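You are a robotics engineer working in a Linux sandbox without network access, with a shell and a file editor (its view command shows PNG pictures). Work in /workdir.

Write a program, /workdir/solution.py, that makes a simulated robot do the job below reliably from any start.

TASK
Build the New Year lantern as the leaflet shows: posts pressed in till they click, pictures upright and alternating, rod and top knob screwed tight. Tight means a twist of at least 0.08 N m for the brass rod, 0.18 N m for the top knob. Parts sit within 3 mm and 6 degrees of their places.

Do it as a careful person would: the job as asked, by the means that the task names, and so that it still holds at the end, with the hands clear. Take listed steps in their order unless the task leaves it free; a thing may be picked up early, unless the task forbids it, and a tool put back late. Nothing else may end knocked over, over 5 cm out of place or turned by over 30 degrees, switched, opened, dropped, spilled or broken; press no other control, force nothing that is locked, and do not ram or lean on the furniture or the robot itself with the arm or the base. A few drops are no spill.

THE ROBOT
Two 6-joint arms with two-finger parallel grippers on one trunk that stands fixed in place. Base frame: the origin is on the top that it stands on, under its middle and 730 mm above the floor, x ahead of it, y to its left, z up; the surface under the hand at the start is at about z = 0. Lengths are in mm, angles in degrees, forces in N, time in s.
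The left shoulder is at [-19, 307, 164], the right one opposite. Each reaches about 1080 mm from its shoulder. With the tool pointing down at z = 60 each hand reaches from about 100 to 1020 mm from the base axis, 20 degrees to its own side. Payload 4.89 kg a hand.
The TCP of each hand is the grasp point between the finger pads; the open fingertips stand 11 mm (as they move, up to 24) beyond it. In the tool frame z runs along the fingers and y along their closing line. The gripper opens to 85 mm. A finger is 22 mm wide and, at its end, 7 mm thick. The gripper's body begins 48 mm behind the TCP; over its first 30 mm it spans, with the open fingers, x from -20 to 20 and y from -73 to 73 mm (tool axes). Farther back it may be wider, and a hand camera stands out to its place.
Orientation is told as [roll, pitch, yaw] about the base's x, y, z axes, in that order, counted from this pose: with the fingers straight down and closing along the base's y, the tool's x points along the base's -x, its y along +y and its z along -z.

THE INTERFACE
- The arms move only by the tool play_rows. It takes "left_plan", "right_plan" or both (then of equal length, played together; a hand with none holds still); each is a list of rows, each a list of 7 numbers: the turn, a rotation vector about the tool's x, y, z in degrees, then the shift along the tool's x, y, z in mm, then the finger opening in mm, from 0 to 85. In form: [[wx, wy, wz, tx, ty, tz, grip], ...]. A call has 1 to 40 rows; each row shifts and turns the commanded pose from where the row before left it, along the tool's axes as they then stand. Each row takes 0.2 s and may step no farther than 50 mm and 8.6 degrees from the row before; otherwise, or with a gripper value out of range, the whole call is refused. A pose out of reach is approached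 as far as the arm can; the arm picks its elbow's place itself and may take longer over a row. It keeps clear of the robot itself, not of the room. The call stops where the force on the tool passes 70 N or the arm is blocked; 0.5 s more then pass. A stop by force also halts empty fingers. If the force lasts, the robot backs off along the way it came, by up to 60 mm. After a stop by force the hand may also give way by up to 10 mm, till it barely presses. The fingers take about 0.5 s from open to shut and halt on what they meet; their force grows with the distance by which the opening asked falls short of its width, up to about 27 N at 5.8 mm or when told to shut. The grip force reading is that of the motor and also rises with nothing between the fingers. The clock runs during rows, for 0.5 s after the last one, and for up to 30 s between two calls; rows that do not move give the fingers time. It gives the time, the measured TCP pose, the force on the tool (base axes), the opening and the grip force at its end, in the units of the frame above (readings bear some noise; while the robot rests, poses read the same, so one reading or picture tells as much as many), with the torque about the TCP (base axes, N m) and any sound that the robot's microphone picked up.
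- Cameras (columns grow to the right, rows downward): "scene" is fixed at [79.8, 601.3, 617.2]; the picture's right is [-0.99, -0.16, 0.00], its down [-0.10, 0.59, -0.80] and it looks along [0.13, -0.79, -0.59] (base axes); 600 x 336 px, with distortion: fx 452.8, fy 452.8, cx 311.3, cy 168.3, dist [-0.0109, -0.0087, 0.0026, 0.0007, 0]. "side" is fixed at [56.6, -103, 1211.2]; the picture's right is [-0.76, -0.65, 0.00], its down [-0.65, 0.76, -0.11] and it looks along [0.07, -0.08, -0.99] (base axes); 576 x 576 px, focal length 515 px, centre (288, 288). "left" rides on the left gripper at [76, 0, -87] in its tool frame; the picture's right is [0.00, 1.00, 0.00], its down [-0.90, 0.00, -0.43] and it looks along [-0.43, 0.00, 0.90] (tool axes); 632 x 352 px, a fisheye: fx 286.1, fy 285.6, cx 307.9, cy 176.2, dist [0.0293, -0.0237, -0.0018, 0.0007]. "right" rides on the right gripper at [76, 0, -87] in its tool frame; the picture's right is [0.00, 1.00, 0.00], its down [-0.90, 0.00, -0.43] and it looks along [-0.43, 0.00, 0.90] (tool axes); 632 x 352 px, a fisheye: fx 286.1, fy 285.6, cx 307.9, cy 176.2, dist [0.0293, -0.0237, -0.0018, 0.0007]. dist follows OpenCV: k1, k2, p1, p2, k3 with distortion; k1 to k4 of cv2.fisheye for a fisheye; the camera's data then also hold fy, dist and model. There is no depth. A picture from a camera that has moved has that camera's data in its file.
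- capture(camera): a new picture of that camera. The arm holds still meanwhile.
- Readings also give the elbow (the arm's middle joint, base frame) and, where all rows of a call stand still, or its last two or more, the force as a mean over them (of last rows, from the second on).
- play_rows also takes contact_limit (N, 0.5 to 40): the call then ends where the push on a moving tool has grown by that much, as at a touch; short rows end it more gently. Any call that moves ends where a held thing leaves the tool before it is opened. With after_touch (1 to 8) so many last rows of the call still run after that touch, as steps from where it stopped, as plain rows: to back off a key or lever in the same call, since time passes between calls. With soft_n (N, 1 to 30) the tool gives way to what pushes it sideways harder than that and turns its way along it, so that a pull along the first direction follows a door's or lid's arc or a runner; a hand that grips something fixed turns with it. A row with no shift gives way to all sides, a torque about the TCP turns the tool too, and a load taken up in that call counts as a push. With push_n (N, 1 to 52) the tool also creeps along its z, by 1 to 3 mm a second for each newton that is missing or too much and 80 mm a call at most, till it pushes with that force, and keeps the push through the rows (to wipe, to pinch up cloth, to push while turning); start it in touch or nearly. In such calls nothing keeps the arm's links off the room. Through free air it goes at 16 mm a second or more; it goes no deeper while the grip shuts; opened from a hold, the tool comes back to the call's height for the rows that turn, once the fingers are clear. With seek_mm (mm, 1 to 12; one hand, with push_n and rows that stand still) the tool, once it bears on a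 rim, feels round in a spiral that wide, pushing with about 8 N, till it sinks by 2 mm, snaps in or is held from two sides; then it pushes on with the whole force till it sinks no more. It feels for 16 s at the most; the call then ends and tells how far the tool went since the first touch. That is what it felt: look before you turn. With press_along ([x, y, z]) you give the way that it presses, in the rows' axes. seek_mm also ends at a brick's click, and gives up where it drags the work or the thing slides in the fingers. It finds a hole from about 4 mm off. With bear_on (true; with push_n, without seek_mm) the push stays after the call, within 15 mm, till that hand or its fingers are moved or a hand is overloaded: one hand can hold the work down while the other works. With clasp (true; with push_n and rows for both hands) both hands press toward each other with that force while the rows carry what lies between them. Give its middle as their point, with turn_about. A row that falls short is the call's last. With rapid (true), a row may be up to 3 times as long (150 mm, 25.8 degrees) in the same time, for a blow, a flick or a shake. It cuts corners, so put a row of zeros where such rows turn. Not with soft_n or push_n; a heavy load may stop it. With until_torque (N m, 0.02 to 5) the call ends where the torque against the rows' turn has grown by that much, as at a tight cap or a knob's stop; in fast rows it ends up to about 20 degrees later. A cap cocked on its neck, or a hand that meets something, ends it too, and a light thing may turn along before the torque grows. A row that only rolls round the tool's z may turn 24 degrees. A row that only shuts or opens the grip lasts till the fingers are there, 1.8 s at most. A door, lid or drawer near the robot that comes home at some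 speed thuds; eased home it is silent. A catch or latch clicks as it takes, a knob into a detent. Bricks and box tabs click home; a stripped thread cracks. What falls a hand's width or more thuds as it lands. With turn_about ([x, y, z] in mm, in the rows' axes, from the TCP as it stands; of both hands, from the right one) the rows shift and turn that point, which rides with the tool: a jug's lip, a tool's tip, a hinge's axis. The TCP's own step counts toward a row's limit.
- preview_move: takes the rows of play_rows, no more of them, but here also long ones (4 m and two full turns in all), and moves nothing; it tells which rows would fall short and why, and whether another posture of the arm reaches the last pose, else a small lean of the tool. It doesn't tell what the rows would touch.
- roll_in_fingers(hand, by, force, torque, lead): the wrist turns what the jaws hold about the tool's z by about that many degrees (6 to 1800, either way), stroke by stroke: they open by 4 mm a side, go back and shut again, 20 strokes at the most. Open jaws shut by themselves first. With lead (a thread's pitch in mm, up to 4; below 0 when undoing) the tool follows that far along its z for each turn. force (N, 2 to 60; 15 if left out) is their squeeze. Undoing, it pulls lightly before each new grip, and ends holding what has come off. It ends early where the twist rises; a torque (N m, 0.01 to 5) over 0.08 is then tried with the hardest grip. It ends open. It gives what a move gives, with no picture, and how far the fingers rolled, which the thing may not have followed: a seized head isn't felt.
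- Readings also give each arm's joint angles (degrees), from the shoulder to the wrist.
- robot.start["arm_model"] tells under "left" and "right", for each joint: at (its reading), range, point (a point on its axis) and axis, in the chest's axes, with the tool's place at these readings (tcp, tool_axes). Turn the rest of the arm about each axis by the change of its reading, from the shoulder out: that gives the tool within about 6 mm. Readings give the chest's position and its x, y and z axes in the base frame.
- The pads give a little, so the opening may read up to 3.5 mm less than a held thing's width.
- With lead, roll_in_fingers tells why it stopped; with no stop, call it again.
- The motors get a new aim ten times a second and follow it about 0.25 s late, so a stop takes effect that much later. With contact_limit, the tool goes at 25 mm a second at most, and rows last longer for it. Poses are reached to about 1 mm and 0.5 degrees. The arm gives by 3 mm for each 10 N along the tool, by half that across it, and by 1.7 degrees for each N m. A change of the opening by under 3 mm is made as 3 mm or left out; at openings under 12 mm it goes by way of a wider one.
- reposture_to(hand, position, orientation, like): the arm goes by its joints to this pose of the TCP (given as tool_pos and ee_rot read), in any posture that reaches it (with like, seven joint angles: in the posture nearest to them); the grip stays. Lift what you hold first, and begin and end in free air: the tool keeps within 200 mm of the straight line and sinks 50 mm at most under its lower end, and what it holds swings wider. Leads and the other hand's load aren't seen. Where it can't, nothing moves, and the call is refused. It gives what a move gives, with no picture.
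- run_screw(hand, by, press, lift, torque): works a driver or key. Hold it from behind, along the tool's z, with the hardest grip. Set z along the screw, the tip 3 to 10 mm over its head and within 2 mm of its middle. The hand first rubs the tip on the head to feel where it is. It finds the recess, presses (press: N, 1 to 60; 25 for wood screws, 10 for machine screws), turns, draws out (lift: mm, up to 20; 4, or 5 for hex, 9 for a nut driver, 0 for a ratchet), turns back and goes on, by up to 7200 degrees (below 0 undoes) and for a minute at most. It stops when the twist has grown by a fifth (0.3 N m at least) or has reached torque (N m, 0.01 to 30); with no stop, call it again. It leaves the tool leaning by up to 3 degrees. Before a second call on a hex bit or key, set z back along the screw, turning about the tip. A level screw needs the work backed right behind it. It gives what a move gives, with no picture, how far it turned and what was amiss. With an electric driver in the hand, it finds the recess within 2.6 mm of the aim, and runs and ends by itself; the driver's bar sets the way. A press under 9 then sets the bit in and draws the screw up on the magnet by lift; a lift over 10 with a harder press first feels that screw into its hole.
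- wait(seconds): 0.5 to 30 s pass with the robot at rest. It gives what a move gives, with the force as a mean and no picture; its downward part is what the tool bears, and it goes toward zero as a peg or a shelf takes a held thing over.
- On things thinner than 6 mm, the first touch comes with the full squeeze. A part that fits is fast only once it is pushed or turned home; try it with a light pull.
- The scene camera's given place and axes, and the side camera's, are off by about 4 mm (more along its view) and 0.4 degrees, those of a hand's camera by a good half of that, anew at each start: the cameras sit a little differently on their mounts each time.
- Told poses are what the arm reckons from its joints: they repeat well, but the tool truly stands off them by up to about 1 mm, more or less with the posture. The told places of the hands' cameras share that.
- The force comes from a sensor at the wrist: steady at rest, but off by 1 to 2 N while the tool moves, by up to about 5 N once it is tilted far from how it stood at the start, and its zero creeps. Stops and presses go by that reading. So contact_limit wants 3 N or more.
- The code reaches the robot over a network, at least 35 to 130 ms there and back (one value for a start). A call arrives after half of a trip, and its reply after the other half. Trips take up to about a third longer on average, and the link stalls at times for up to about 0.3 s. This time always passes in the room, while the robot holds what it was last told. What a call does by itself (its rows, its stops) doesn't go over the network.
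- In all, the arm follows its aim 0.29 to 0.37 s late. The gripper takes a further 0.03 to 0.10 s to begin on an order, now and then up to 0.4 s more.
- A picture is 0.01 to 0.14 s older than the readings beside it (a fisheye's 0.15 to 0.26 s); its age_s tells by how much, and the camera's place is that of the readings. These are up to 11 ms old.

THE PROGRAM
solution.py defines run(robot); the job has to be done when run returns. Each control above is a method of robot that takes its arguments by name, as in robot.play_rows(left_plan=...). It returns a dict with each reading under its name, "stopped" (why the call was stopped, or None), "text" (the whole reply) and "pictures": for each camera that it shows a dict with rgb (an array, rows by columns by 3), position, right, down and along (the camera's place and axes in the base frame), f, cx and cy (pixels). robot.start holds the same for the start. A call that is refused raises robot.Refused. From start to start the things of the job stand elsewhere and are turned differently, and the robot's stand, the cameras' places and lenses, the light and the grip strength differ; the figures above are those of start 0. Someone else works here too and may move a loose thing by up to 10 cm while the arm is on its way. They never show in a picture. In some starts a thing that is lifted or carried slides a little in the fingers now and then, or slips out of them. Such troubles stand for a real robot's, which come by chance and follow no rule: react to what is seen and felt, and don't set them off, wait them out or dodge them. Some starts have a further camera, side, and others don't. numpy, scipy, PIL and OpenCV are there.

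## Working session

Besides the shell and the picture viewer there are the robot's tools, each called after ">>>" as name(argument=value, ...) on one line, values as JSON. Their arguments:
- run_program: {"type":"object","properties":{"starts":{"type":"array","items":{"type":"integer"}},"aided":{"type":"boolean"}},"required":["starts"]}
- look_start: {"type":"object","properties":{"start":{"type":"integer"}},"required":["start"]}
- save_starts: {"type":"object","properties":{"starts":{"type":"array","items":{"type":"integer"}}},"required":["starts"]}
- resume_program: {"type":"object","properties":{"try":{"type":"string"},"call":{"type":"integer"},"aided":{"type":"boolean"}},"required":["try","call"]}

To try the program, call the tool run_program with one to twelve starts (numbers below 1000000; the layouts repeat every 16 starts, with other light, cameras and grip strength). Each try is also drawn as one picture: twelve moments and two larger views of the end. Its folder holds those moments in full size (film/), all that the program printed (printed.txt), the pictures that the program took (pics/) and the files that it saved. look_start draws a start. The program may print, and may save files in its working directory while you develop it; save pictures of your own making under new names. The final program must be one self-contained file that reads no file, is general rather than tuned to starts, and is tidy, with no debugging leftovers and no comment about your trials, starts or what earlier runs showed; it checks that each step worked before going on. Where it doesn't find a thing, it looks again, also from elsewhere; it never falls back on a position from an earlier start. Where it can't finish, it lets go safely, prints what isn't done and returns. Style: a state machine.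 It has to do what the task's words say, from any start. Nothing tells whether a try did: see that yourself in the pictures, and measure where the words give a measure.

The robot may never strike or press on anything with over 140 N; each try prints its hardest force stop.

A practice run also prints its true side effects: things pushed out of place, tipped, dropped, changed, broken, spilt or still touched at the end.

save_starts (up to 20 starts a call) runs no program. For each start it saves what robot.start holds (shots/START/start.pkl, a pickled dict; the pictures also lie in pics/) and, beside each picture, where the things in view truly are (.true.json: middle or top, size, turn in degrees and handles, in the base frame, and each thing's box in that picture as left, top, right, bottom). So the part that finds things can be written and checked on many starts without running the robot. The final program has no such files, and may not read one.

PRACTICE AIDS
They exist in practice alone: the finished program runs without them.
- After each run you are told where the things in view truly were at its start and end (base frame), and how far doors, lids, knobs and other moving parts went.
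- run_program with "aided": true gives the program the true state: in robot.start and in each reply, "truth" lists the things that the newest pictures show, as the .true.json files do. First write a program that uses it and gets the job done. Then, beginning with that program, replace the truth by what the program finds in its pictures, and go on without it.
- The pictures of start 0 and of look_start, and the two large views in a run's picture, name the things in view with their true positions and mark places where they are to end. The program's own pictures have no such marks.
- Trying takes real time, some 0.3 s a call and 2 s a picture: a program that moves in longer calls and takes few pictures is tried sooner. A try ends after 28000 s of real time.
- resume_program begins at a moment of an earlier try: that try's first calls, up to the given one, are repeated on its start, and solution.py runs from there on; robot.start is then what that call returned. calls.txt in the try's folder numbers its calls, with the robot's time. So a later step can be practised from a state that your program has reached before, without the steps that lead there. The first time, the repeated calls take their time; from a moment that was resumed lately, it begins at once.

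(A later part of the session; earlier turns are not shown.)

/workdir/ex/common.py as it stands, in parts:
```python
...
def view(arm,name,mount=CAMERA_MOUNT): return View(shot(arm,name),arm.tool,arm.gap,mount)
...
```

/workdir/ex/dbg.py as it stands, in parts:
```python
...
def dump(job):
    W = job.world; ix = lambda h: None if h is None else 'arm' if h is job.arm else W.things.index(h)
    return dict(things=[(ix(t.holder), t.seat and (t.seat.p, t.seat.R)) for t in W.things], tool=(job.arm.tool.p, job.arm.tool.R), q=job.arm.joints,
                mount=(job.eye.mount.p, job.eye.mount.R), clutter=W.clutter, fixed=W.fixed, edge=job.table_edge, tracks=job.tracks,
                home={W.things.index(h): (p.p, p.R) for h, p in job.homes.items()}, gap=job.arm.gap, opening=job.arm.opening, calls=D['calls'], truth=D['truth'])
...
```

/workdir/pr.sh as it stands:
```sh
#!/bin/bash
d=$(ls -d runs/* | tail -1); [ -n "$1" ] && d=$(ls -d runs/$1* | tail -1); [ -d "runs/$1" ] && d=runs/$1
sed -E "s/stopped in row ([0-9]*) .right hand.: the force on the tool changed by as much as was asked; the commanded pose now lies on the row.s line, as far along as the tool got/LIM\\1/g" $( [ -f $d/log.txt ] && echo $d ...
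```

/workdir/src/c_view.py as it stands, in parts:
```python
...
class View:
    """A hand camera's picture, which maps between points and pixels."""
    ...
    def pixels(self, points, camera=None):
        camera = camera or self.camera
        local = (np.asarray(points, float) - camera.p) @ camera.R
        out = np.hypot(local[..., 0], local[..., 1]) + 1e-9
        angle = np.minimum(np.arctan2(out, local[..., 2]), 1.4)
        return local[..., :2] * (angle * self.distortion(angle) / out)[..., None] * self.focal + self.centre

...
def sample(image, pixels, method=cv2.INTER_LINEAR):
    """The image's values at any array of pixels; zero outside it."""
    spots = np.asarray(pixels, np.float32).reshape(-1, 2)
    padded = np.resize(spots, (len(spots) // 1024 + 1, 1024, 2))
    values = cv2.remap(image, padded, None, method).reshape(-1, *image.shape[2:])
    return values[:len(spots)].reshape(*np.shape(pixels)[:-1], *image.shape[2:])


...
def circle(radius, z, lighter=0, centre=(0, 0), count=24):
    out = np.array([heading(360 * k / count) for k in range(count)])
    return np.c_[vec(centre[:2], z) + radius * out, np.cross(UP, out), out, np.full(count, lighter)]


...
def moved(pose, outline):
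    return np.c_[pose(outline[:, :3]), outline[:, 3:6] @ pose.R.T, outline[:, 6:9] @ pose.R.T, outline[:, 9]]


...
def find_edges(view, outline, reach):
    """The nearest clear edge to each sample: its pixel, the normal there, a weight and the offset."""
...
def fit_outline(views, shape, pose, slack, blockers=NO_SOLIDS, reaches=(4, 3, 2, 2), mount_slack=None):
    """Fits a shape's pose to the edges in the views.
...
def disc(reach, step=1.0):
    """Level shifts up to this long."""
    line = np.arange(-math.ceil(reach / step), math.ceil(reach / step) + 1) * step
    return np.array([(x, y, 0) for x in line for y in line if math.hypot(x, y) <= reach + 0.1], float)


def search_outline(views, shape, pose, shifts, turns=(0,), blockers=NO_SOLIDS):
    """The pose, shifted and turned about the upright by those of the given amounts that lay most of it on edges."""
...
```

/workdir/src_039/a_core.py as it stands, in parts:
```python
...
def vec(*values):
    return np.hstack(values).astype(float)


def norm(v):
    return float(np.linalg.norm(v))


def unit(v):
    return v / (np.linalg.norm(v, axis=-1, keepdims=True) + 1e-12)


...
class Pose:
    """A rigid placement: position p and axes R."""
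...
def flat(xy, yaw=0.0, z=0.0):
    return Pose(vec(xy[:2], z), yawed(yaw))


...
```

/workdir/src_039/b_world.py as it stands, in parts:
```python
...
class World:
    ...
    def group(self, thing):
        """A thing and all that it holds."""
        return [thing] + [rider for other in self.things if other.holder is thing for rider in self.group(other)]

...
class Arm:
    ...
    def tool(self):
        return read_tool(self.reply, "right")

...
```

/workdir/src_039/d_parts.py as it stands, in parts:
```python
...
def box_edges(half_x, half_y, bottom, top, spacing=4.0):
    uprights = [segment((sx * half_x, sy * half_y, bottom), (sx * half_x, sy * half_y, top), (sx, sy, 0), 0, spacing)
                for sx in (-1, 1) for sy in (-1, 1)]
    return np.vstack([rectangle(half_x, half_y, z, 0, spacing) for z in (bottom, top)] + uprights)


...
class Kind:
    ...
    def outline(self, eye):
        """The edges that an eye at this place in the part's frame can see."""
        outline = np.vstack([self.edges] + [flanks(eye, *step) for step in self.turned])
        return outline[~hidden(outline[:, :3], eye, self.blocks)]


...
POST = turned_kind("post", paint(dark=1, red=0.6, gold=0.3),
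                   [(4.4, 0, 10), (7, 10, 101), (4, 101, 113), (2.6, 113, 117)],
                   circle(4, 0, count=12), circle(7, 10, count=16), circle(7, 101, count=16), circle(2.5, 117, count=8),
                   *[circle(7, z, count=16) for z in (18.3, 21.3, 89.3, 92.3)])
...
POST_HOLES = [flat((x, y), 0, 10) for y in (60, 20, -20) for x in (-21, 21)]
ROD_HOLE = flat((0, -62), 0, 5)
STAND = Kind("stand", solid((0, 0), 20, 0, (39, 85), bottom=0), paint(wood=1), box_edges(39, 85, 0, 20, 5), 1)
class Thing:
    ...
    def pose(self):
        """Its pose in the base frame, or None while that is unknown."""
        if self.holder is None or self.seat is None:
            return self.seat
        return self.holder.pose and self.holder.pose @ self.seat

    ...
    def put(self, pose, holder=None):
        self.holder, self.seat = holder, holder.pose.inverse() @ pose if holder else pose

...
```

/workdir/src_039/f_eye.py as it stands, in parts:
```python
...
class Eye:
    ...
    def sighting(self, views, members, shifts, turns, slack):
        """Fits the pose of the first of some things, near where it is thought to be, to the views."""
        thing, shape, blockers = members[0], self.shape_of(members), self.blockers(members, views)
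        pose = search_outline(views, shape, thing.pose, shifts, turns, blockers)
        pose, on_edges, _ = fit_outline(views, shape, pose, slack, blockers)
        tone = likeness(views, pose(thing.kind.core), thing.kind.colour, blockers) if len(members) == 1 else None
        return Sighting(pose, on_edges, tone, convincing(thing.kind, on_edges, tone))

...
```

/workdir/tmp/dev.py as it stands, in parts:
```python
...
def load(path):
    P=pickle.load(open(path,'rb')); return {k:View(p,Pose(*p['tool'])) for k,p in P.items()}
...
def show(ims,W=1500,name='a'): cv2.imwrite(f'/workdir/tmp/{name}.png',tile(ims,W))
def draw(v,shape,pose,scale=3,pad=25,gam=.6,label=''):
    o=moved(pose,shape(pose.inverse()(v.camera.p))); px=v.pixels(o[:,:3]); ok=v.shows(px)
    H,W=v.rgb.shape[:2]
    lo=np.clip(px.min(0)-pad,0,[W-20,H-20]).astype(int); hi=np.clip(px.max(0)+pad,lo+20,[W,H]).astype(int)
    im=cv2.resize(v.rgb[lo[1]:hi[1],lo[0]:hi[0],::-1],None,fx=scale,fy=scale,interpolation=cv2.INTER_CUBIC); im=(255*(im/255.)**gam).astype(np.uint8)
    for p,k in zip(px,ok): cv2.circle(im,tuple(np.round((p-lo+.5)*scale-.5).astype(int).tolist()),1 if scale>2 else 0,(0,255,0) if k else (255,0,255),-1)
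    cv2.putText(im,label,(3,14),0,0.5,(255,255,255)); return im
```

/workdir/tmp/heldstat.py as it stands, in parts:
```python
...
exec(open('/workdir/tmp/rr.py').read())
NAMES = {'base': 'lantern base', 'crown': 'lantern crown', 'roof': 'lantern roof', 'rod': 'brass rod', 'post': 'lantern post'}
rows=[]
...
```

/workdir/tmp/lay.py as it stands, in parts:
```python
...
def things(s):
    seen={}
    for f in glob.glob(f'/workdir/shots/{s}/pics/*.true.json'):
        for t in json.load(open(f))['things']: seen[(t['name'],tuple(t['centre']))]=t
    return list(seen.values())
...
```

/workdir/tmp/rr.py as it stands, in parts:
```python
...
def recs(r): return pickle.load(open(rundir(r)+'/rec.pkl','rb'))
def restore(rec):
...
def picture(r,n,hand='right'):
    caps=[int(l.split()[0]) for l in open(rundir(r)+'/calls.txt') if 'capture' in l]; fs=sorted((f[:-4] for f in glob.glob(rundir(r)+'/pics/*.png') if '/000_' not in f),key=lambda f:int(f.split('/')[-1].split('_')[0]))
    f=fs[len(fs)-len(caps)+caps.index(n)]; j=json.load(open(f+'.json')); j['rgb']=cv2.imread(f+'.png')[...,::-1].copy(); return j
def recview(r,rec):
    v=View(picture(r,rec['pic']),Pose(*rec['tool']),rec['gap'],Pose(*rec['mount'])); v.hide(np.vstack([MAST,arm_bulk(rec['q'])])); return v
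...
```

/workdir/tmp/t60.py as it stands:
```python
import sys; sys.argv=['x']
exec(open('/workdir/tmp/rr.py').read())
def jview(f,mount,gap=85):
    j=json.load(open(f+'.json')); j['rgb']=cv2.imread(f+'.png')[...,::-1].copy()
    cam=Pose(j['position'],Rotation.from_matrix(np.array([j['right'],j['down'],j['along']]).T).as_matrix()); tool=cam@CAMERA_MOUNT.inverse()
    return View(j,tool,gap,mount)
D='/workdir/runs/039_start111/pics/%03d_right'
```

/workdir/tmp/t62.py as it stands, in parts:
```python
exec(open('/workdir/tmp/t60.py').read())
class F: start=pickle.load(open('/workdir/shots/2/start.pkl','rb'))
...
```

```bash
cd /workdir && ./pr.sh 038_start40 170 | sed -n 60,130p
```

```text
[104 430s] search cpu 77
[110 442s]   cand light ring 1.47 q 0.84 tone 0.93 at [  46.1 -727.4   10. ] z [0. 0. 1.] err [0.1 0.6 0. ] yaw 0 tilt 0.0/0
[110 442s]   cand light ring 0.74 q 0.17 tone 0.86 at [ -14.7 -906.4   10. ] z [0. 0. 1.] err [ -60.7 -178.4    0. ] yaw 0 tilt 0.0/0
[110 442s]   cand light ring 0.73 q 0.17 tone 0.84 at [ -40.  -906.2   10. ] z [0. 0. 1.] err [ -86.  -178.2    0. ] yaw 0 tilt 0.0/0
[116 454s]   cand light ring 1.49 q 0.83 tone 0.94 at [  46.4 -727.5   10. ] z [0. 0. 1.] err [0.4 0.5 0. ] yaw 0 tilt 0.0/0
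[116 454s]   cand light ring 1.47 q 0.82 tone 0.93 at [  46.4 -727.5   10. ] z [0. 0. 1.] err [0.4 0.5 0. ] yaw 0 tilt 0.0/0
[116 454s]   cand light ring 0.67 q 0.32 tone 0.66 at [  47.7 -733.    10. ] z [0. 0. 1.] err [ 1.7 -5.  -0. ] yaw 0 tilt 0.0/0
[116 454s] resume cpu 80
[116 454s] next_step cpu 80
[116 454s] fetch cpu 81
[116 454s]   move light ring [  46.4 -727.5    0. ] z [-5.  7. -5.] to [ 406.1 -324.4   25.7] z [-2.  8. -5.] merit 1.27 w 58
[118 459s]   see light ring ok q 0.85 tone 0.96 moved [ 0.1 -0.   0. ] 0.0 err [0.5 0.5 0. ] yaw 0 tilt 0.0/0
[121 466s]   grasp light ring gap 57.6 F [-1.3 -0.2  0.3] off [ 0.   0.3 -0. ]
[122 468s] bring cpu 81
[124 473s]   see base ok q 0.73 tone None moved [ 0.4 -0.3  0. ] -0.0 err [-0.6  0.3 -0.5] yaw -0 tilt 0.0/0
[126 477s]   see light ring ok q 0.80 tone 0.78 moved [-0.1  0.8 -0. ] 0.0 err [ 0.3 -0.4  0.7] yaw 0 tilt 0.3/0
[126 477s]   see base ok q 0.73 tone None moved [ 0.6 -0.3  0. ] 1.0 err [ 0.   0.  -0.5] yaw 1 tilt 0.0/0
[126 477s] fit cpu 81
[132 496s]   stop: stopped in row 18 (right hand): LIM F [-0.6  0.2  1. ] p [ 408.1 -332.9   47.3]
[132 496s]   lower [-0.3  0.1  0.8] F [-0.6  0.2  1. ]
[134 499s] check cpu 81
[135 499s]   see base ok q 0.71 tone None moved [ 0.5 -0.1  0. ] 0.2 err [-0.1  0.2 -0.5] yaw 0 tilt 0.0/0
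[135 499s]   see light ring ok q 0.82 tone 0.77 moved [-0.1 -0.2  1.7] 0.0 err [ 0.7 -1.1  1.4] yaw 0 tilt 0.3/0
[135 499s]   check light ring True 1.7
[135 499s] next_step cpu 81
[135 499s] fetch cpu 83
[135 499s]   move shade tube [ 334. -206.    0.] z [-4. -7. -5.] to [ 406.9 -324.8   35.7] z [-2.  8. -5.] merit 1.28 w 55
[138 512s]   see shade tube ok q 0.75 tone 0.98 moved [0.1 2.2 0. ] 0.0 err [-0.9  0.2  0. ] yaw 0 tilt 0.0/0
[141 518s]   grasp shade tube gap 54.4 F [ 0.6 -1.9 -1.3] off [-0.   0.4  0.2]
[142 520s] bring cpu 84
[144 528s]   see shade tube ok q 0.69 tone 0.79 moved [ 0.4  0.3 -0.1] -0.0 err [ 0.8 -0.9  0.4] yaw 0 tilt 0.6/0
[144 528s]   see base ok q 0.74 tone None moved [-0.3 -0.7  0. ] 1.0 err [-0.5 -0.5 -0.5] yaw 1 tilt 0.0/0
[144 528s] fit cpu 84
[147 541s]   stop: stopped in row 7 (right hand): LIM F [ 0.2 -0.6  1.8] p [ 406.9 -328.    88.4]
[147 541s]   lower [-0.5  0.1  0.6] F [ 0.2 -0.6  1.8]
[149 544s] check cpu 84
[150 544s]   see base ok q 0.65 tone None moved [-0.1  0.1  0. ] -0.6 err [-0.3  0.3 -0.5] yaw -0 tilt 0.0/0
[150 544s]   see shade tube ok q 0.75 tone 0.81 moved [0.5 0.1 0.2] 0.0 err [ 0.8 -0.6 -0.1] yaw 0 tilt 0.7/0
[150 544s]   check shade tube True 0.2
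[150 544s] next_step cpu 84
[150 544s] fetch cpu 90
[150 544s]   move post [ 220.8 -618.6   10. ] z [  0.   0. -10.] to [ 440.2 -386.2   17.7] z [  0.   0. -10.] merit 1.24 w 14
[152 558s]   see stand ok q 0.47 tone None moved [-0.6  0.1  0. ] 0.2 
[152 558s]   see post ok q 0.39 tone 0.69 moved [0. 0. 0.] 0.0 err [42.2 -7.4 -0.5] yaw 0 tilt 0.0/0
[155 564s]   grasp post gap 14.1 F [-0.1  0.8 -0.5] off [-0.2  0.  -0.2]
[156 566s] bring cpu 91
[159 575s]   see post ok q 0.52 tone 0.91 moved [1.7 1.1 0. ] -0.0 err [249.3 146.4  38. ] yaw 0 tilt 0.2/0
[159 575s]   see base ok q 0.68 tone None moved [-0.8  0.6  0. ] 0.4 err [-1.1  0.8 -0.5] yaw -0 tilt 0.0/0
[159 575s] fit cpu 91
[162 582s]   lower [ 0.6  0.1 -1.5] F [1.  1.9 1.7]
[163 583s]   stop: stopped in row 5 (right hand): LIM F [0.8 1.2 1.4] p [ 438.4 -385.6  107.7]
[163 583s]    heard: snap
[163 583s]   lower [ 0.6  0.4 -2.6] F [0.8 1.2 1.4]
[165 587s] check cpu 91
[166 587s]   see base ok q 0.70 tone None moved [-0.5 -0.4  0. ] -0.2 err [-0.6  0.4 -0.5] yaw -0 tilt 0.0/0
[166 587s] next_step cpu 91
[166 587s] fetch cpu 96
[166 587s]   move post [ 227.4 -579.    10. ] z [  0.   0. -10.] to [ 369.2 -384.5   17.7] z [  0.   0. -10.] merit 1.24 w 14
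[168 600s]   see stand ok q 0.47 tone None moved [0.5 0.3 0. ] -0.6 
[168 600s]   see post ok q 0.50 tone 0.7 moved [0. 0. 0.] 0.0 err [42.1 -7.  -0.5] yaw 0 tilt 0.0/0
[171 607s]   grasp post gap 14.1 F [ 0.5  0.7 -1.3] off [-0.1 -0.2 -0.3]
[172 608s] bring cpu 96
[176 624s]   see post ok q 0.76 tone 0.83 moved [-0.8 -0.4  0. ] 0.0 err [175.9 146.9  38.9] yaw 0 tilt 0.2/0
[176 624s]   see base ok q 0.77 tone None moved [0.2 0.4 0. ] 0.2 err [-0.4  0.8 -0.5] yaw 0 tilt 0.0/0
[176 624s] fit cpu 97
[178 630s]   lower [-0.5 -0.2 -1.9] F [0.6 0.9 1.1]
[179 631s]   stop: stopped in row 5 (right hand): LIM F [0.2 0.4 1.2] p [ 370.6 -384.6  108.5]
[179 631s]   lower [ 0.5 -0.7 -1.8] F [0.2 0.4 1.2]
[181 635s] press cpu 97
[184 641s]   stop: stopped in row 11 (right hand): LIM F [-0.5 -0.2  1.4] p [ 369.7 -384.5  156.5]
[184 641s]   lower [ 0.1 -0.3 -3.1] F [-0.5 -0.2  1.4]
```

```bash
cd /workdir && cat > tmp/t63.py <<'E'
import sys; sys.argv=['x']
exec(open('/workdir/tmp/rr.py').read())
import os
data=[]
for d in sorted(glob.glob('/workdir/runs/03[3-8]_*')):
    r=d.split('/')[-1]
    if not os.path.exists(d+'/rec.pkl'): continue
    R=recs(r)
    for i,x in enumerate(R):
        if x['thing'] is None or x['things'][x['thing']][0]!='arm': continue
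        job=restore(x); th=job.world.things[x['thing']]
        if th.kind is not POST: continue
        nxt=[y for y in R[i+1:] if y['thing'] is None][:3]
        states=[y['state'] for y in nxt]
        k=1 if states[0]=='fit' else 0
        ncalls=nxt[k]['calls']-x['calls']
        try: pic=picture(r,x['pic'])
        except Exception as e: continue
        data.append(dict(r=r,n=x['pic'],state=x['state'],then=states[k],ncalls=ncalls,pic=pic,tool=x['tool'],gap=x['gap'],mount=x['mount'],prior=(th.pose.p,th.pose.R),fit=x['pose'],q=x['q_edges'],after=nxt[k]['tool']))
pickle.dump(data,open('/workdir/tmp/posts.pkl','wb'))
import collections
print(len(data),collections.Counter((d['state'],d['then']) for d in data))
for d in data:
    if d['state']=='gauge' or d['then']=='gauge': print(d['r'],d['n'],d['state'],d['then'],d['ncalls'],round(d['q'],2))
E
python tmp/t63.py
```

```text
475 Counter({('bring', 'press'): 249, ('bring', 'check'): 212, ('bring', 'gauge'): 7, ('gauge', 'press'): 4, ('gauge', 'check'): 3})
038_start40 196 bring gauge 3 0.73
038_start40 203 gauge check 7 0.66
038_start42 181 bring gauge 4 0.67
038_start42 189 gauge press 6 0.73
038_start43 227 bring gauge 0 0.68
038_start43 231 gauge press 7 0.88
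038_start43 290 bring gauge 0 0.73
038_start43 294 gauge check 5 0.78
038_start47 245 bring gauge 3 0.73
038_start47 252 gauge check 8 0.71
038_start48 203 bring gauge 4 0.8
038_start48 211 gauge press 6 0.78
038_start49 174 bring gauge 4 0.74
038_start49 182 gauge press 5 0.58
```

```bash
cd /workdir && cat > tmp/t64.py <<'E'
exec(open('/workdir/tmp/t60.py').read())
data=pickle.load(open('/workdir/tmp/posts.pkl','rb'))
OFF=np.arange(-16,16.1,0.25)
def profile(view,pose,z):
    way=unit(np.cross(view.tool.R[:,1],pose.R[:,2]))
    way=way*np.sign(way@(view.camera.p-pose.p))
    side=np.cross(pose.R[:,2],way)
    arc=np.array([pose((0,0,z))+7*(way*math.cos(a)+side*math.sin(a)) for a in np.radians(np.arange(-40,41,10))])
    t=sample(view.tones,view.pixels(arc[None]+OFF[:,None,None]*way))
    return t.mean(1),way
if __name__=='x':
  rows=[]
  rng=np.random.default_rng(0)
  pick=[d for d in data if d['then']=='gauge' or d['state']=='gauge']+[data[i] for i in rng.choice(len(data),60,replace=False)]
  ims=[]
  for d in pick:
    v=View(d['pic'],Pose(*d['tool']),d['gap'],Pose(*d['mount'])); pose=Pose(*d['fit'])
    strip=[]
    for z in (19.8,90.8):
        t,way=profile(v,pose,z); strip.append(np.repeat((np.clip(t*1.3,0,1)*255).astype(np.uint8)[None,:,::-1],12,0))
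    im=cv2.resize(np.hstack([strip[0],np.zeros((12,3,3),np.uint8),strip[1]]),None,fx=3,fy=2,interpolation=cv2.INTER_NEAREST)
    for x in (64*3+1,(129+3+64)*3+1): im[:5,x]=(0,255,0)
    im=np.hstack([im,np.zeros((24,170,3),np.uint8)]); cv2.putText(im,f"{d['r'][1:]} {d['n']} {d['then'][:2]} {v.tool.R[2,0]:.1f}",(790,16),0,0.4,(255,255,255)); ims.append(im)
  cv2.imwrite('/workdir/tmp/a.png',np.hstack([np.vstack(ims[:37]),np.vstack(ims[37:74])]))
E
python tmp/t64.py
```

```text
(no output)
```

View /workdir/tmp/a.png

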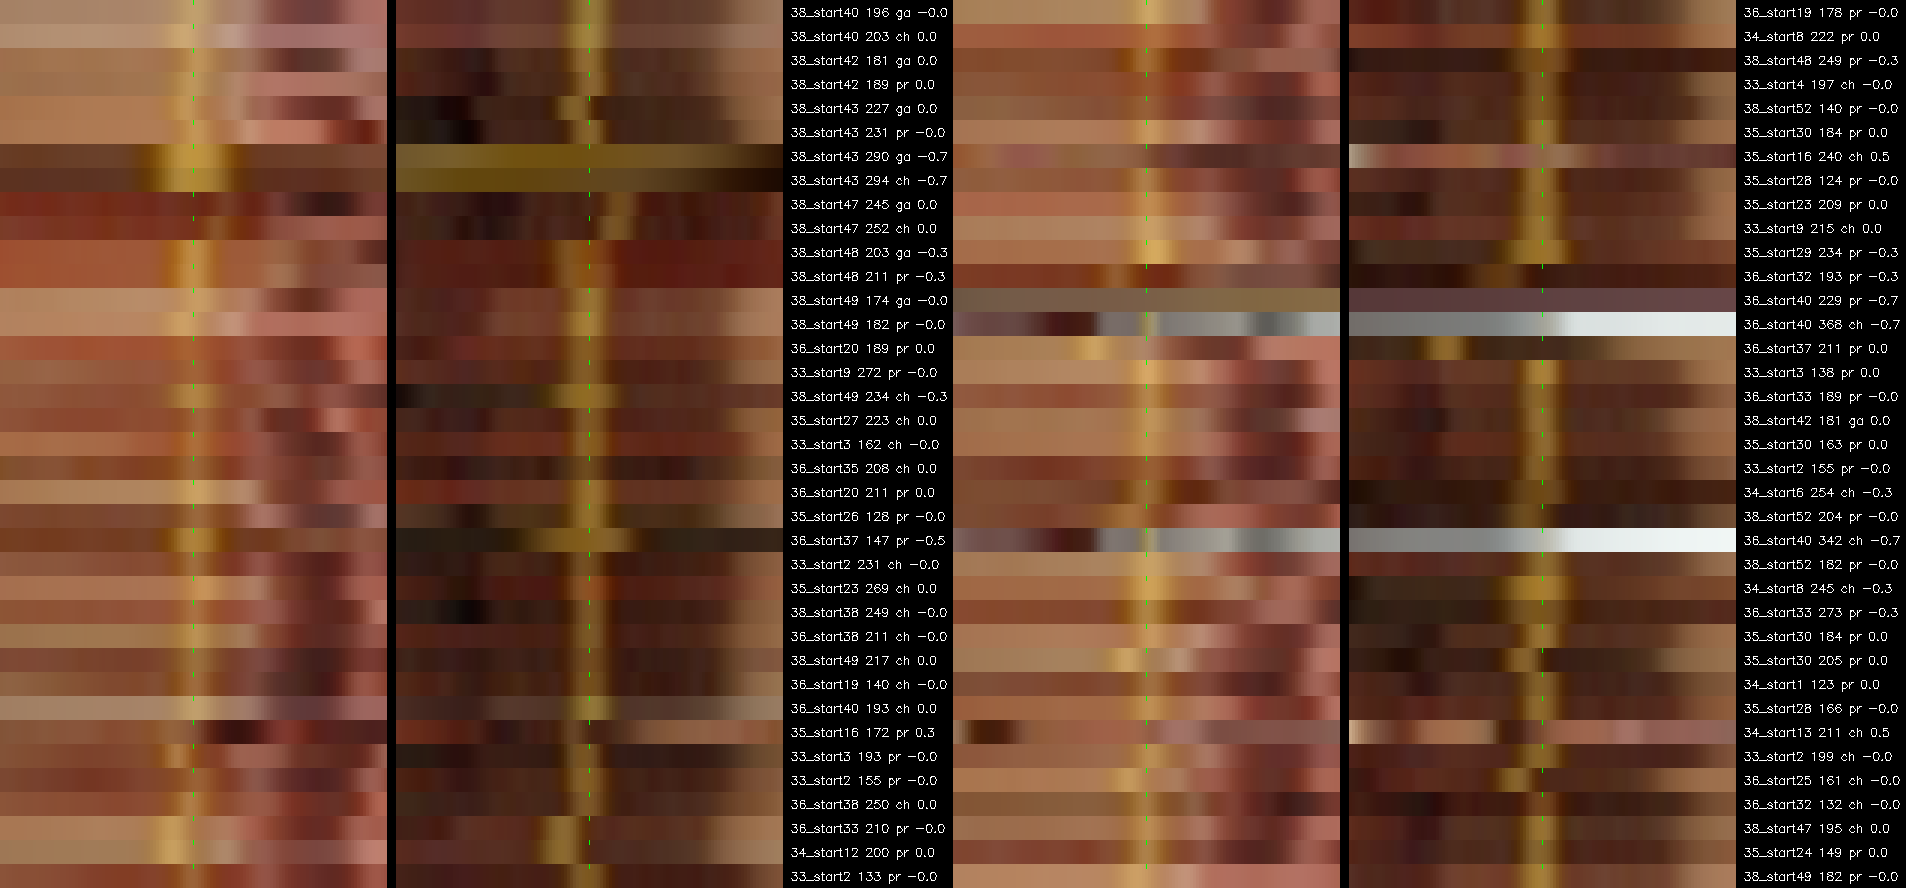

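```bash
cd /workdir && python - <<'E'
from PIL import Image, ImageDraw
import json
ns=[599,601,603,605,607,610,612,614,616,618,620,622,624,626,628,630,633,636,638,640,642,644,646,648,650,652,654]
W=Image.new('RGB',(474*4,264*7))
for i,n in enumerate(ns):
    im=Image.open(f'runs/039_start111/pics/{n:03d}_right.png').convert('RGB').resize((474,264),Image.LANCZOS)
    ImageDraw.Draw(im).text((5,5),str(n),fill=(255,255,0))
    W.paste(im,(474*(i%4),264*(i//4)))
W.save('tmp/a.png')
E
```

```text
(no output)
```

View /workdir/tmp/a.png

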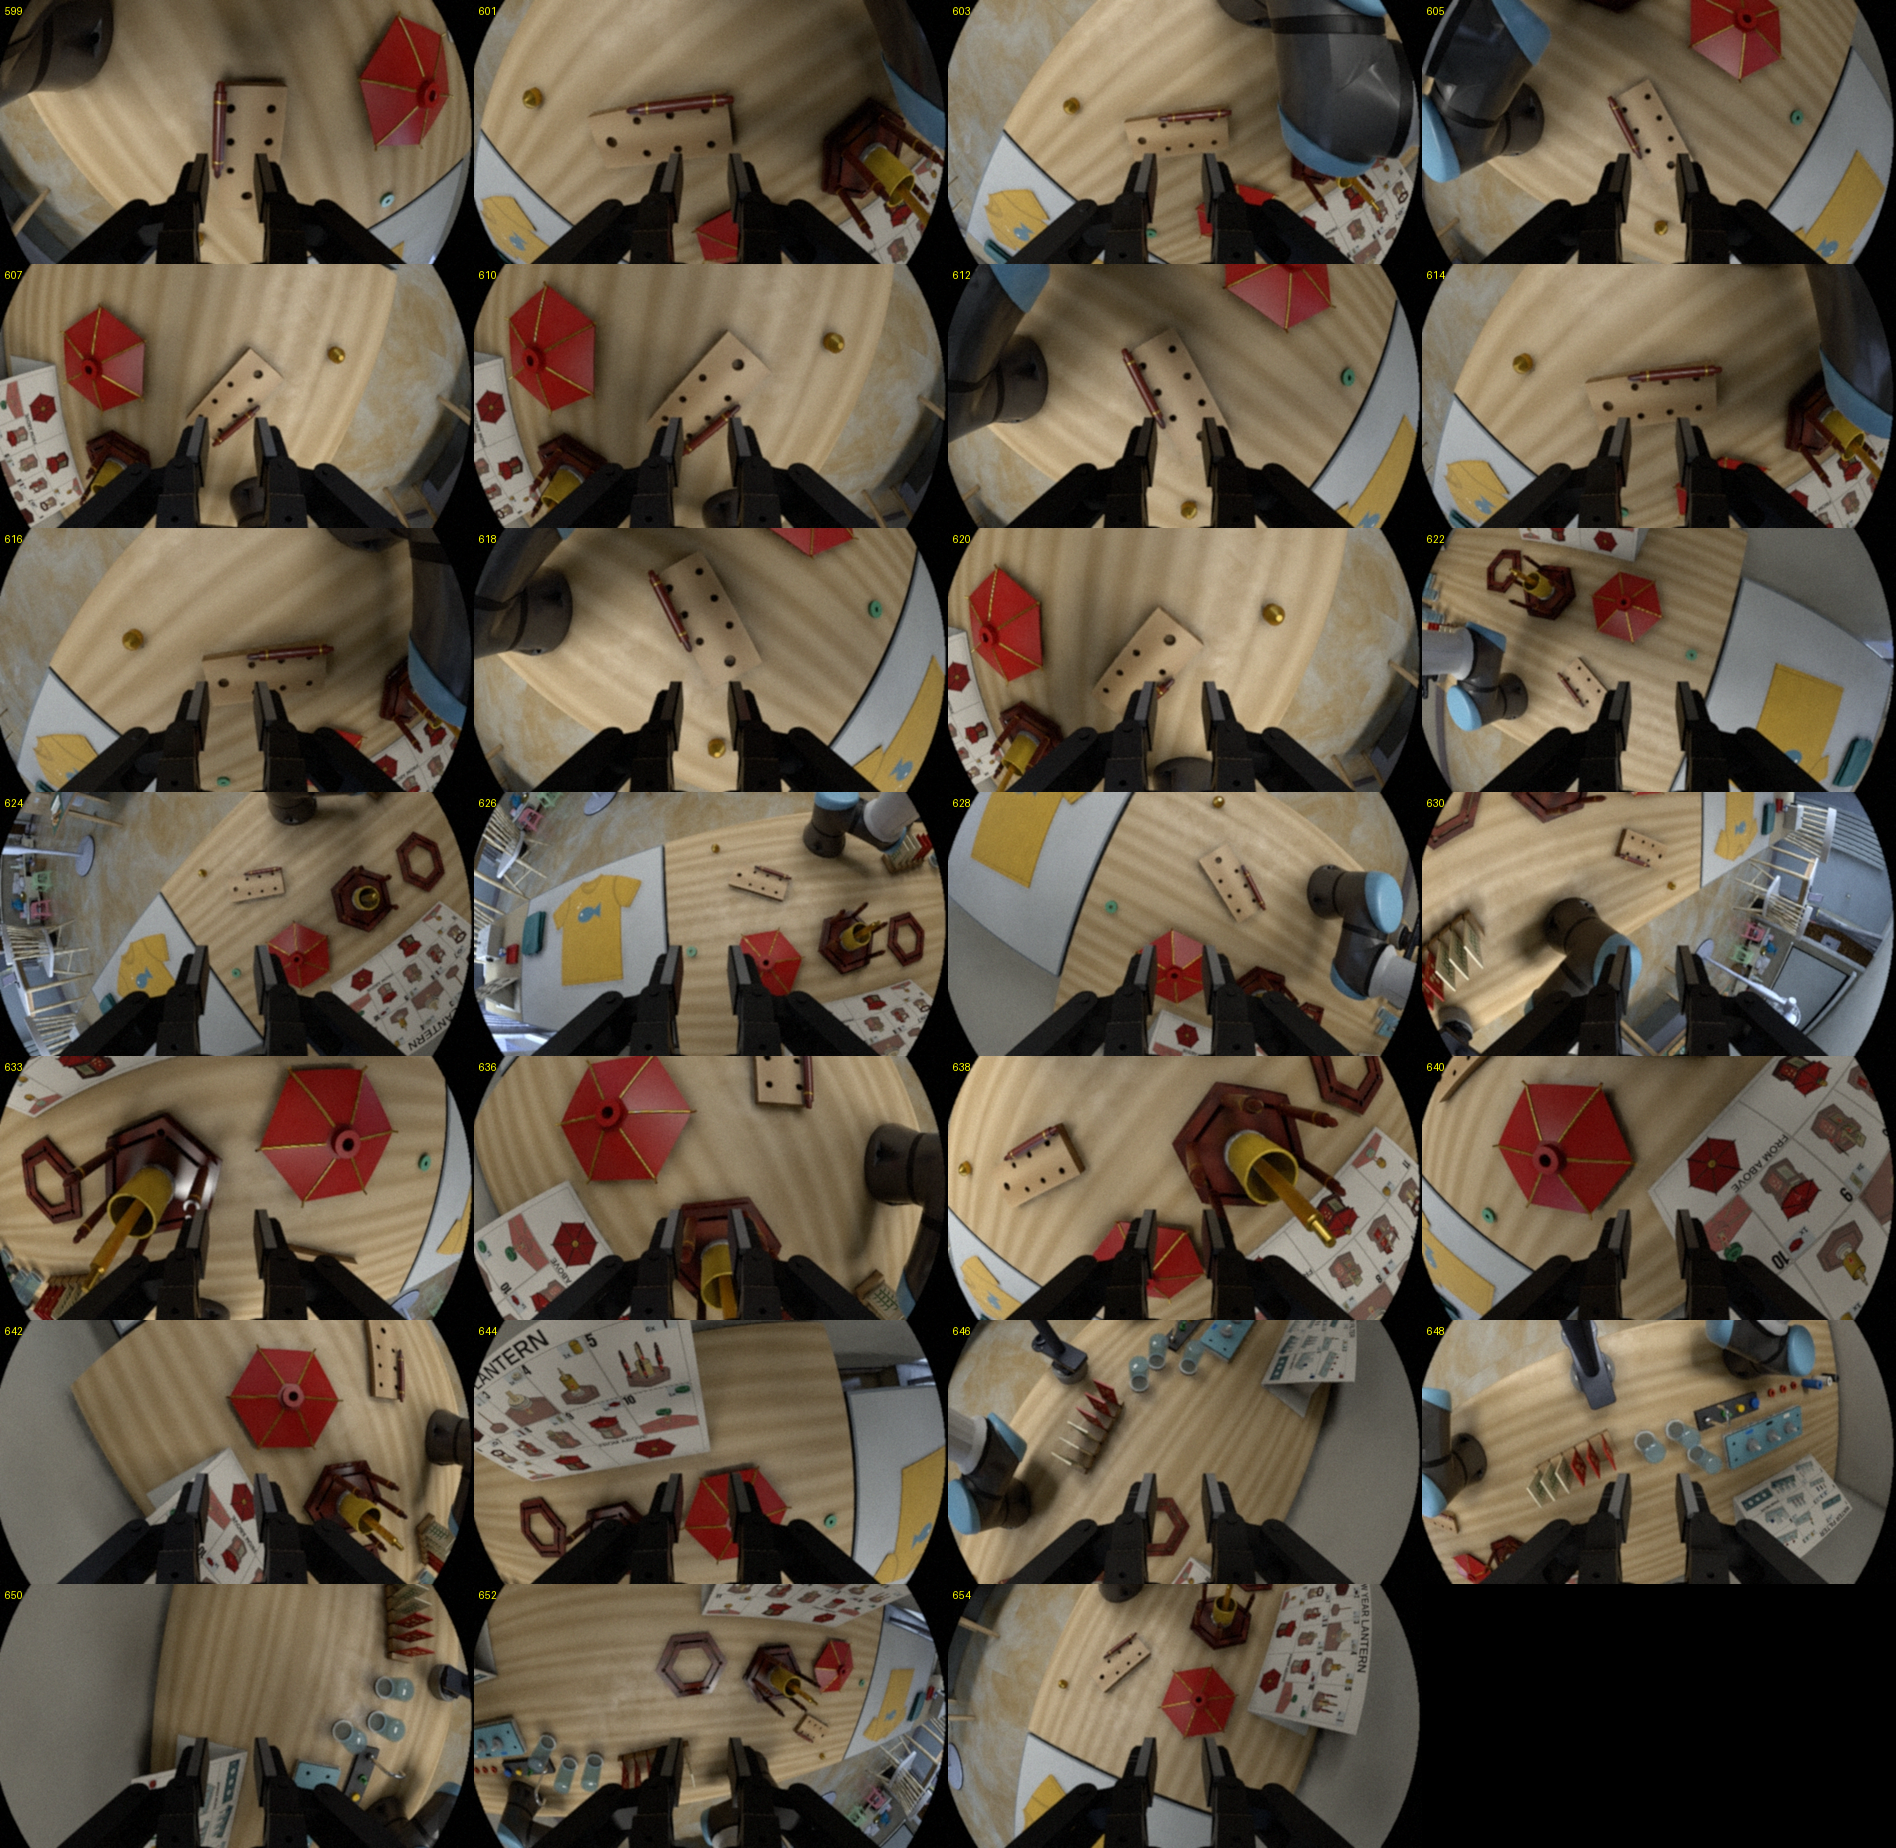

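```bash
cd /workdir && cat > tmp/t65.py <<'E'
exec(open('/workdir/tmp/t60.py').read())
bp,mount=[Pose(*p) for p in pickle.load(open('tmp/c111.pkl','rb'))]
views=[jview(D%n,mount,28) for n in (243,599,612,618,620,610)]
def shape(r1,r2): 
    o=np.vstack([circle(r1,20,1,h.p,12) for h in POST_HOLES]+[circle(r2,20,1,ROD_HOLE.p,16)])
    return lambda eye:o
best=None
for yaw in range(0,360,6):
    pass
p=search_outline(views,shape(5,7.5),flat((190,-665),0),disc(60,2.5),range(0,360,3))
p,q,_=fit_outline(views,shape(5,7.5),p,vec(20,20,0,0,0,15)); print(p.p,p.yaw,q)
for r1,r2 in ((4.5,7),(5,7.5),(5.3,7.8),(5.6,8.1),(6,8.5)):
    print(r1,r2,fit_outline(views,shape(r1,r2),p,vec(20,20,0,0,0,15))[1],[round(float(np.median(find_edges(views[0],moved(p,shape(r1,r2)(0)[a:b]),2)[3])),2) for a,b in ((0,72),(72,88))])
show([draw(v,lambda e:np.vstack([STAND.outline(e),shape(5,7.5)(e)]),p,3,10) for v in views],1900)
E
python tmp/t65.py
```

```text
[ 179.24199555 -678.36690618    0.        ] -30.44044125721608 0.47702407002188185
4.5 7 0.6535087719298246 [0.0, -0.36]
5 7.5 0.474835886214442 [0.0, -0.91]
5.3 7.8 0.3969298245614035 [0.0, -1.22]
5.6 8.1 0.3392461197339246 [0.0, -0.54]
6 8.5 0.3028953229398664 [0.0, 0.0]
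```

View /workdir/tmp/a.png

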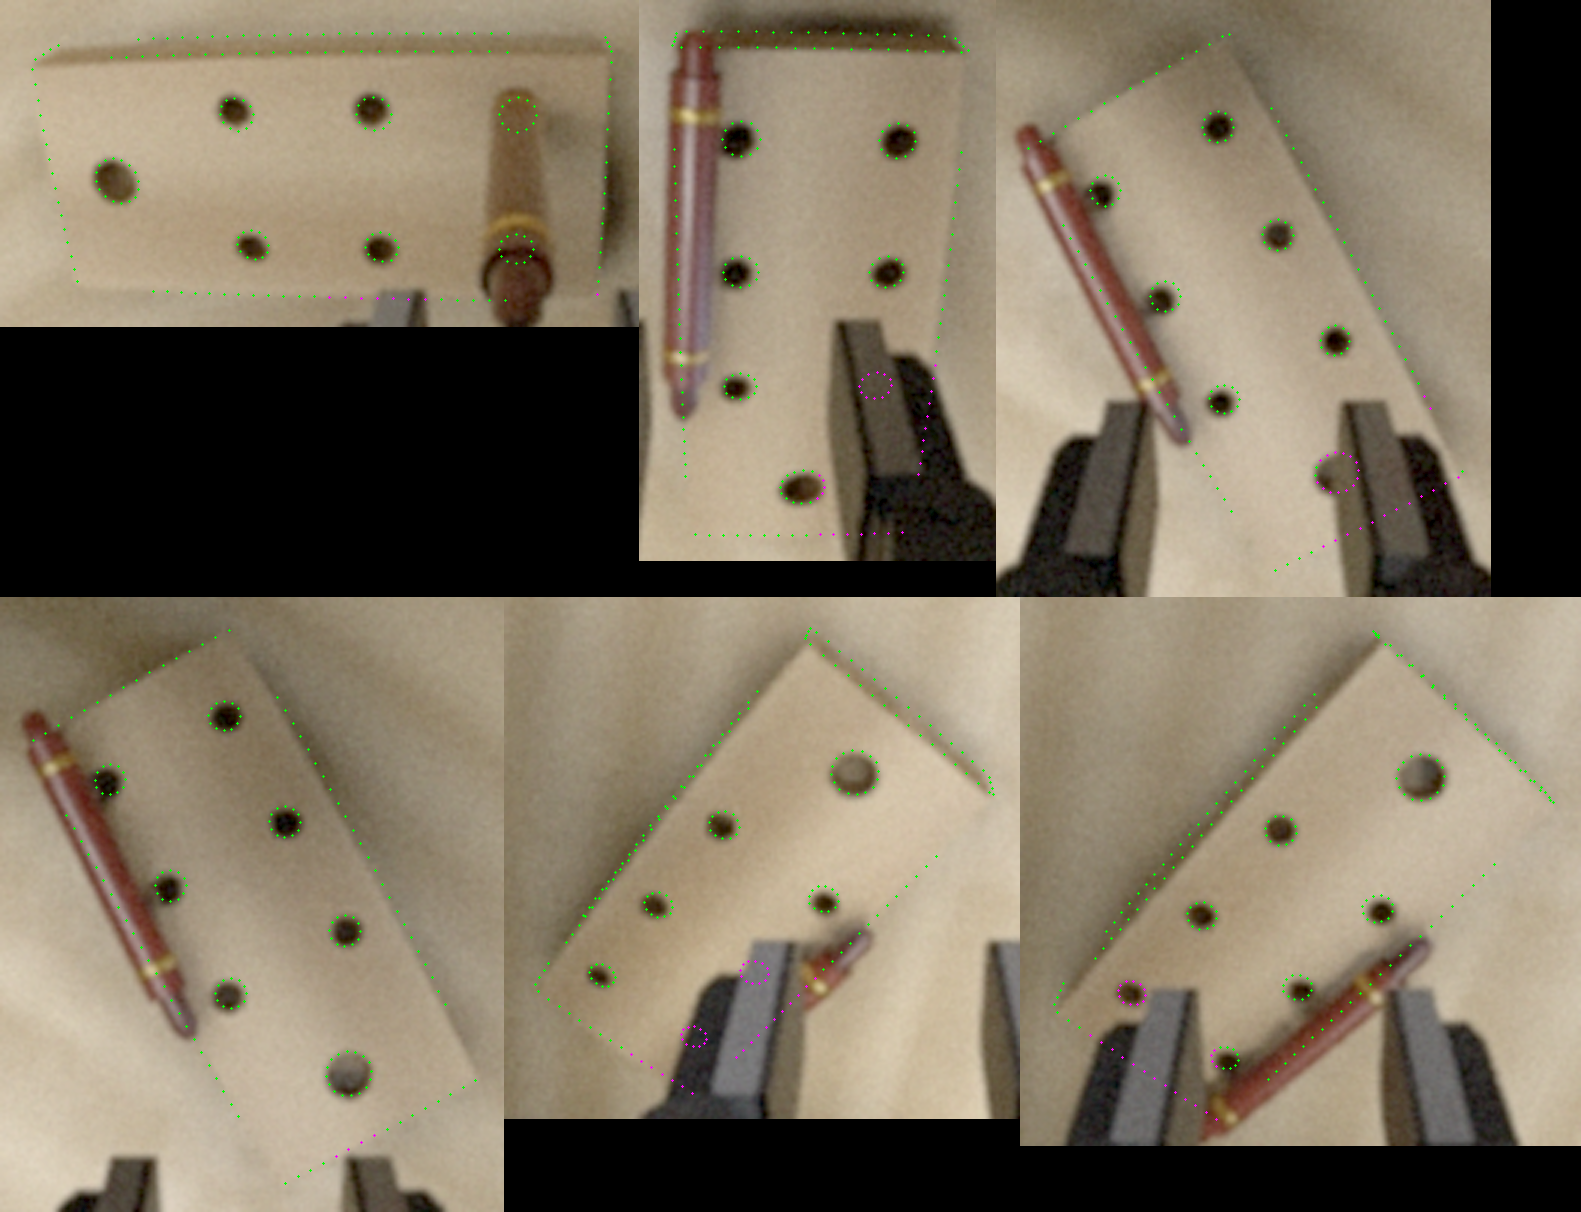

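```bash
cd /workdir && cat > tmp/t66.py <<'E'
import sys; sys.argv=['x']
exec(open('/workdir/tmp/rr.py').read())
import os
old=STAND.edges
def holes(r1,r2): return np.vstack([circle(r1,20,1,h.p,12) for h in POST_HOLES]+[circle(r2,20,1,ROD_HOLE.p,16)])
variants={'old':old,'holes':np.vstack([old,holes(4.3,7)]),'h38':np.vstack([box_edges(38,84,0,20,5),holes(4.3,7)]),'h37':np.vstack([box_edges(37.5,83.5,0,20,5),holes(4.6,7.2)])}
res={k:[] for k in variants}
for d in sorted(glob.glob('/workdir/runs/03[68]_*')):
    r=d.split('/')[-1]
    if not os.path.exists(d+'/rec.pkl'): continue
    R=recs(r)
    for x in R:
        if x['thing'] is None or x['state']!='fetch': continue
        job=restore(x); th=job.world.things[x['thing']]
        if th.kind is not STAND: continue
        v=recview(r,x); T=[vec(t['centre']) for t in x['truth'] if t['name']=='lantern post']
        start=th.pose
        for k,e in variants.items():
            STAND.edges=e; th.put(start)
            s=job.eye.sighting([v],job.world.group(th),disc(12,1.5),(-4,-2,0,2,4),th.slack)
            errs=[(s.pose@h)(POST.middle)-t for h in POST_HOLES for t in T]; errs=[e[:2] for e in errs if norm(e)<9]
            e=np.mean(errs,0) if errs else vec(np.nan,np.nan)
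            res[k].append((len(job.world.group(th))-1,s.on_edges,*(v.tool.R[:2,:2].T@e)))
for k,a in res.items():
    a=np.array(a); print(k)
    for n in range(1,8):
        b=a[a[:,0]==n]
        if len(b): print('  ',n,len(b),'q mean %.2f min %.2f'%(b[:,1].mean(),b[:,1].min()),np.isfinite(b[:,2]).sum(),'mean',np.round(np.nanmean(b[:,2:],0),2).tolist(),'sd',np.round(np.nanstd(b[:,2:],0),2).tolist())
E
python tmp/t66.py 2>&1 | grep -v Warn
```

```text
old
   1 22 q mean 0.64 min 0.53 22 mean [-1.06, -0.3] sd [0.97, 0.42]
   2 23 q mean 0.58 min 0.48 23 mean [-0.77, -0.11] sd [0.77, 0.57]
   3 23 q mean 0.61 min 0.43 23 mean [-0.21, -0.4] sd [0.67, 0.62]
   4 23 q mean 0.56 min 0.44 23 mean [-0.49, -0.72] sd [1.18, 0.54]
   5 24 q mean 0.57 min 0.40 24 mean [-0.22, -0.84] sd [0.83, 0.55]
   6 24 q mean 0.56 min 0.47 22 mean [0.25, -0.24] sd [1.02, 0.67]
   7 25 q mean 0.55 min 0.47 25 mean [-0.65, 0.12] sd [0.99, 0.66]
holes
   1 22 q mean 0.63 min 0.52 22 mean [-1.2, -0.35] sd [1.07, 0.43]
   2 23 q mean 0.58 min 0.50 23 mean [-0.83, -0.26] sd [0.85, 0.66]
   3 23 q mean 0.60 min 0.47 23 mean [-0.22, -0.49] sd [0.65, 0.65]
   4 23 q mean 0.56 min 0.46 23 mean [-0.42, -0.94] sd [1.24, 0.6]
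   5 24 q mean 0.57 min 0.38 24 mean [-0.16, -0.9] sd [0.77, 0.63]
   6 24 q mean 0.56 min 0.47 22 mean [0.15, -0.25] sd [0.95, 0.67]
   7 25 q mean 0.55 min 0.46 25 mean [-0.54, 0.12] sd [0.94, 0.65]
h38
   1 22 q mean 0.64 min 0.48 22 mean [-0.68, -0.22] sd [0.79, 0.5]
   2 23 q mean 0.59 min 0.53 23 mean [-0.9, -0.52] sd [1.03, 0.66]
   3 23 q mean 0.60 min 0.46 23 mean [-0.19, -0.44] sd [0.59, 0.67]
   4 23 q mean 0.54 min 0.43 23 mean [-0.24, -1.04] sd [0.99, 0.7]
   5 24 q mean 0.56 min 0.43 24 mean [-0.12, -0.99] sd [0.68, 0.62]
   6 24 q mean 0.57 min 0.47 22 mean [0.23, -0.27] sd [1.01, 0.68]
   7 25 q mean 0.56 min 0.48 25 mean [-0.58, 0.09] sd [0.98, 0.67]
h37
   1 22 q mean 0.61 min 0.43 22 mean [-0.46, -0.19] sd [0.82, 0.49]
   2 23 q mean 0.57 min 0.51 23 mean [-0.91, -0.5] sd [1.05, 0.67]
   3 23 q mean 0.57 min 0.46 23 mean [-0.19, -0.44] sd [0.63, 0.68]
   4 23 q mean 0.54 min 0.41 23 mean [-0.19, -0.99] sd [1.06, 0.68]
   5 24 q mean 0.55 min 0.40 24 mean [-0.09, -0.99] sd [0.74, 0.65]
   6 24 q mean 0.56 min 0.45 22 mean [0.27, -0.3] sd [1.06, 0.7]
   7 25 q mean 0.56 min 0.48 25 mean [-0.52, 0.11] sd [0.96, 0.67]
```

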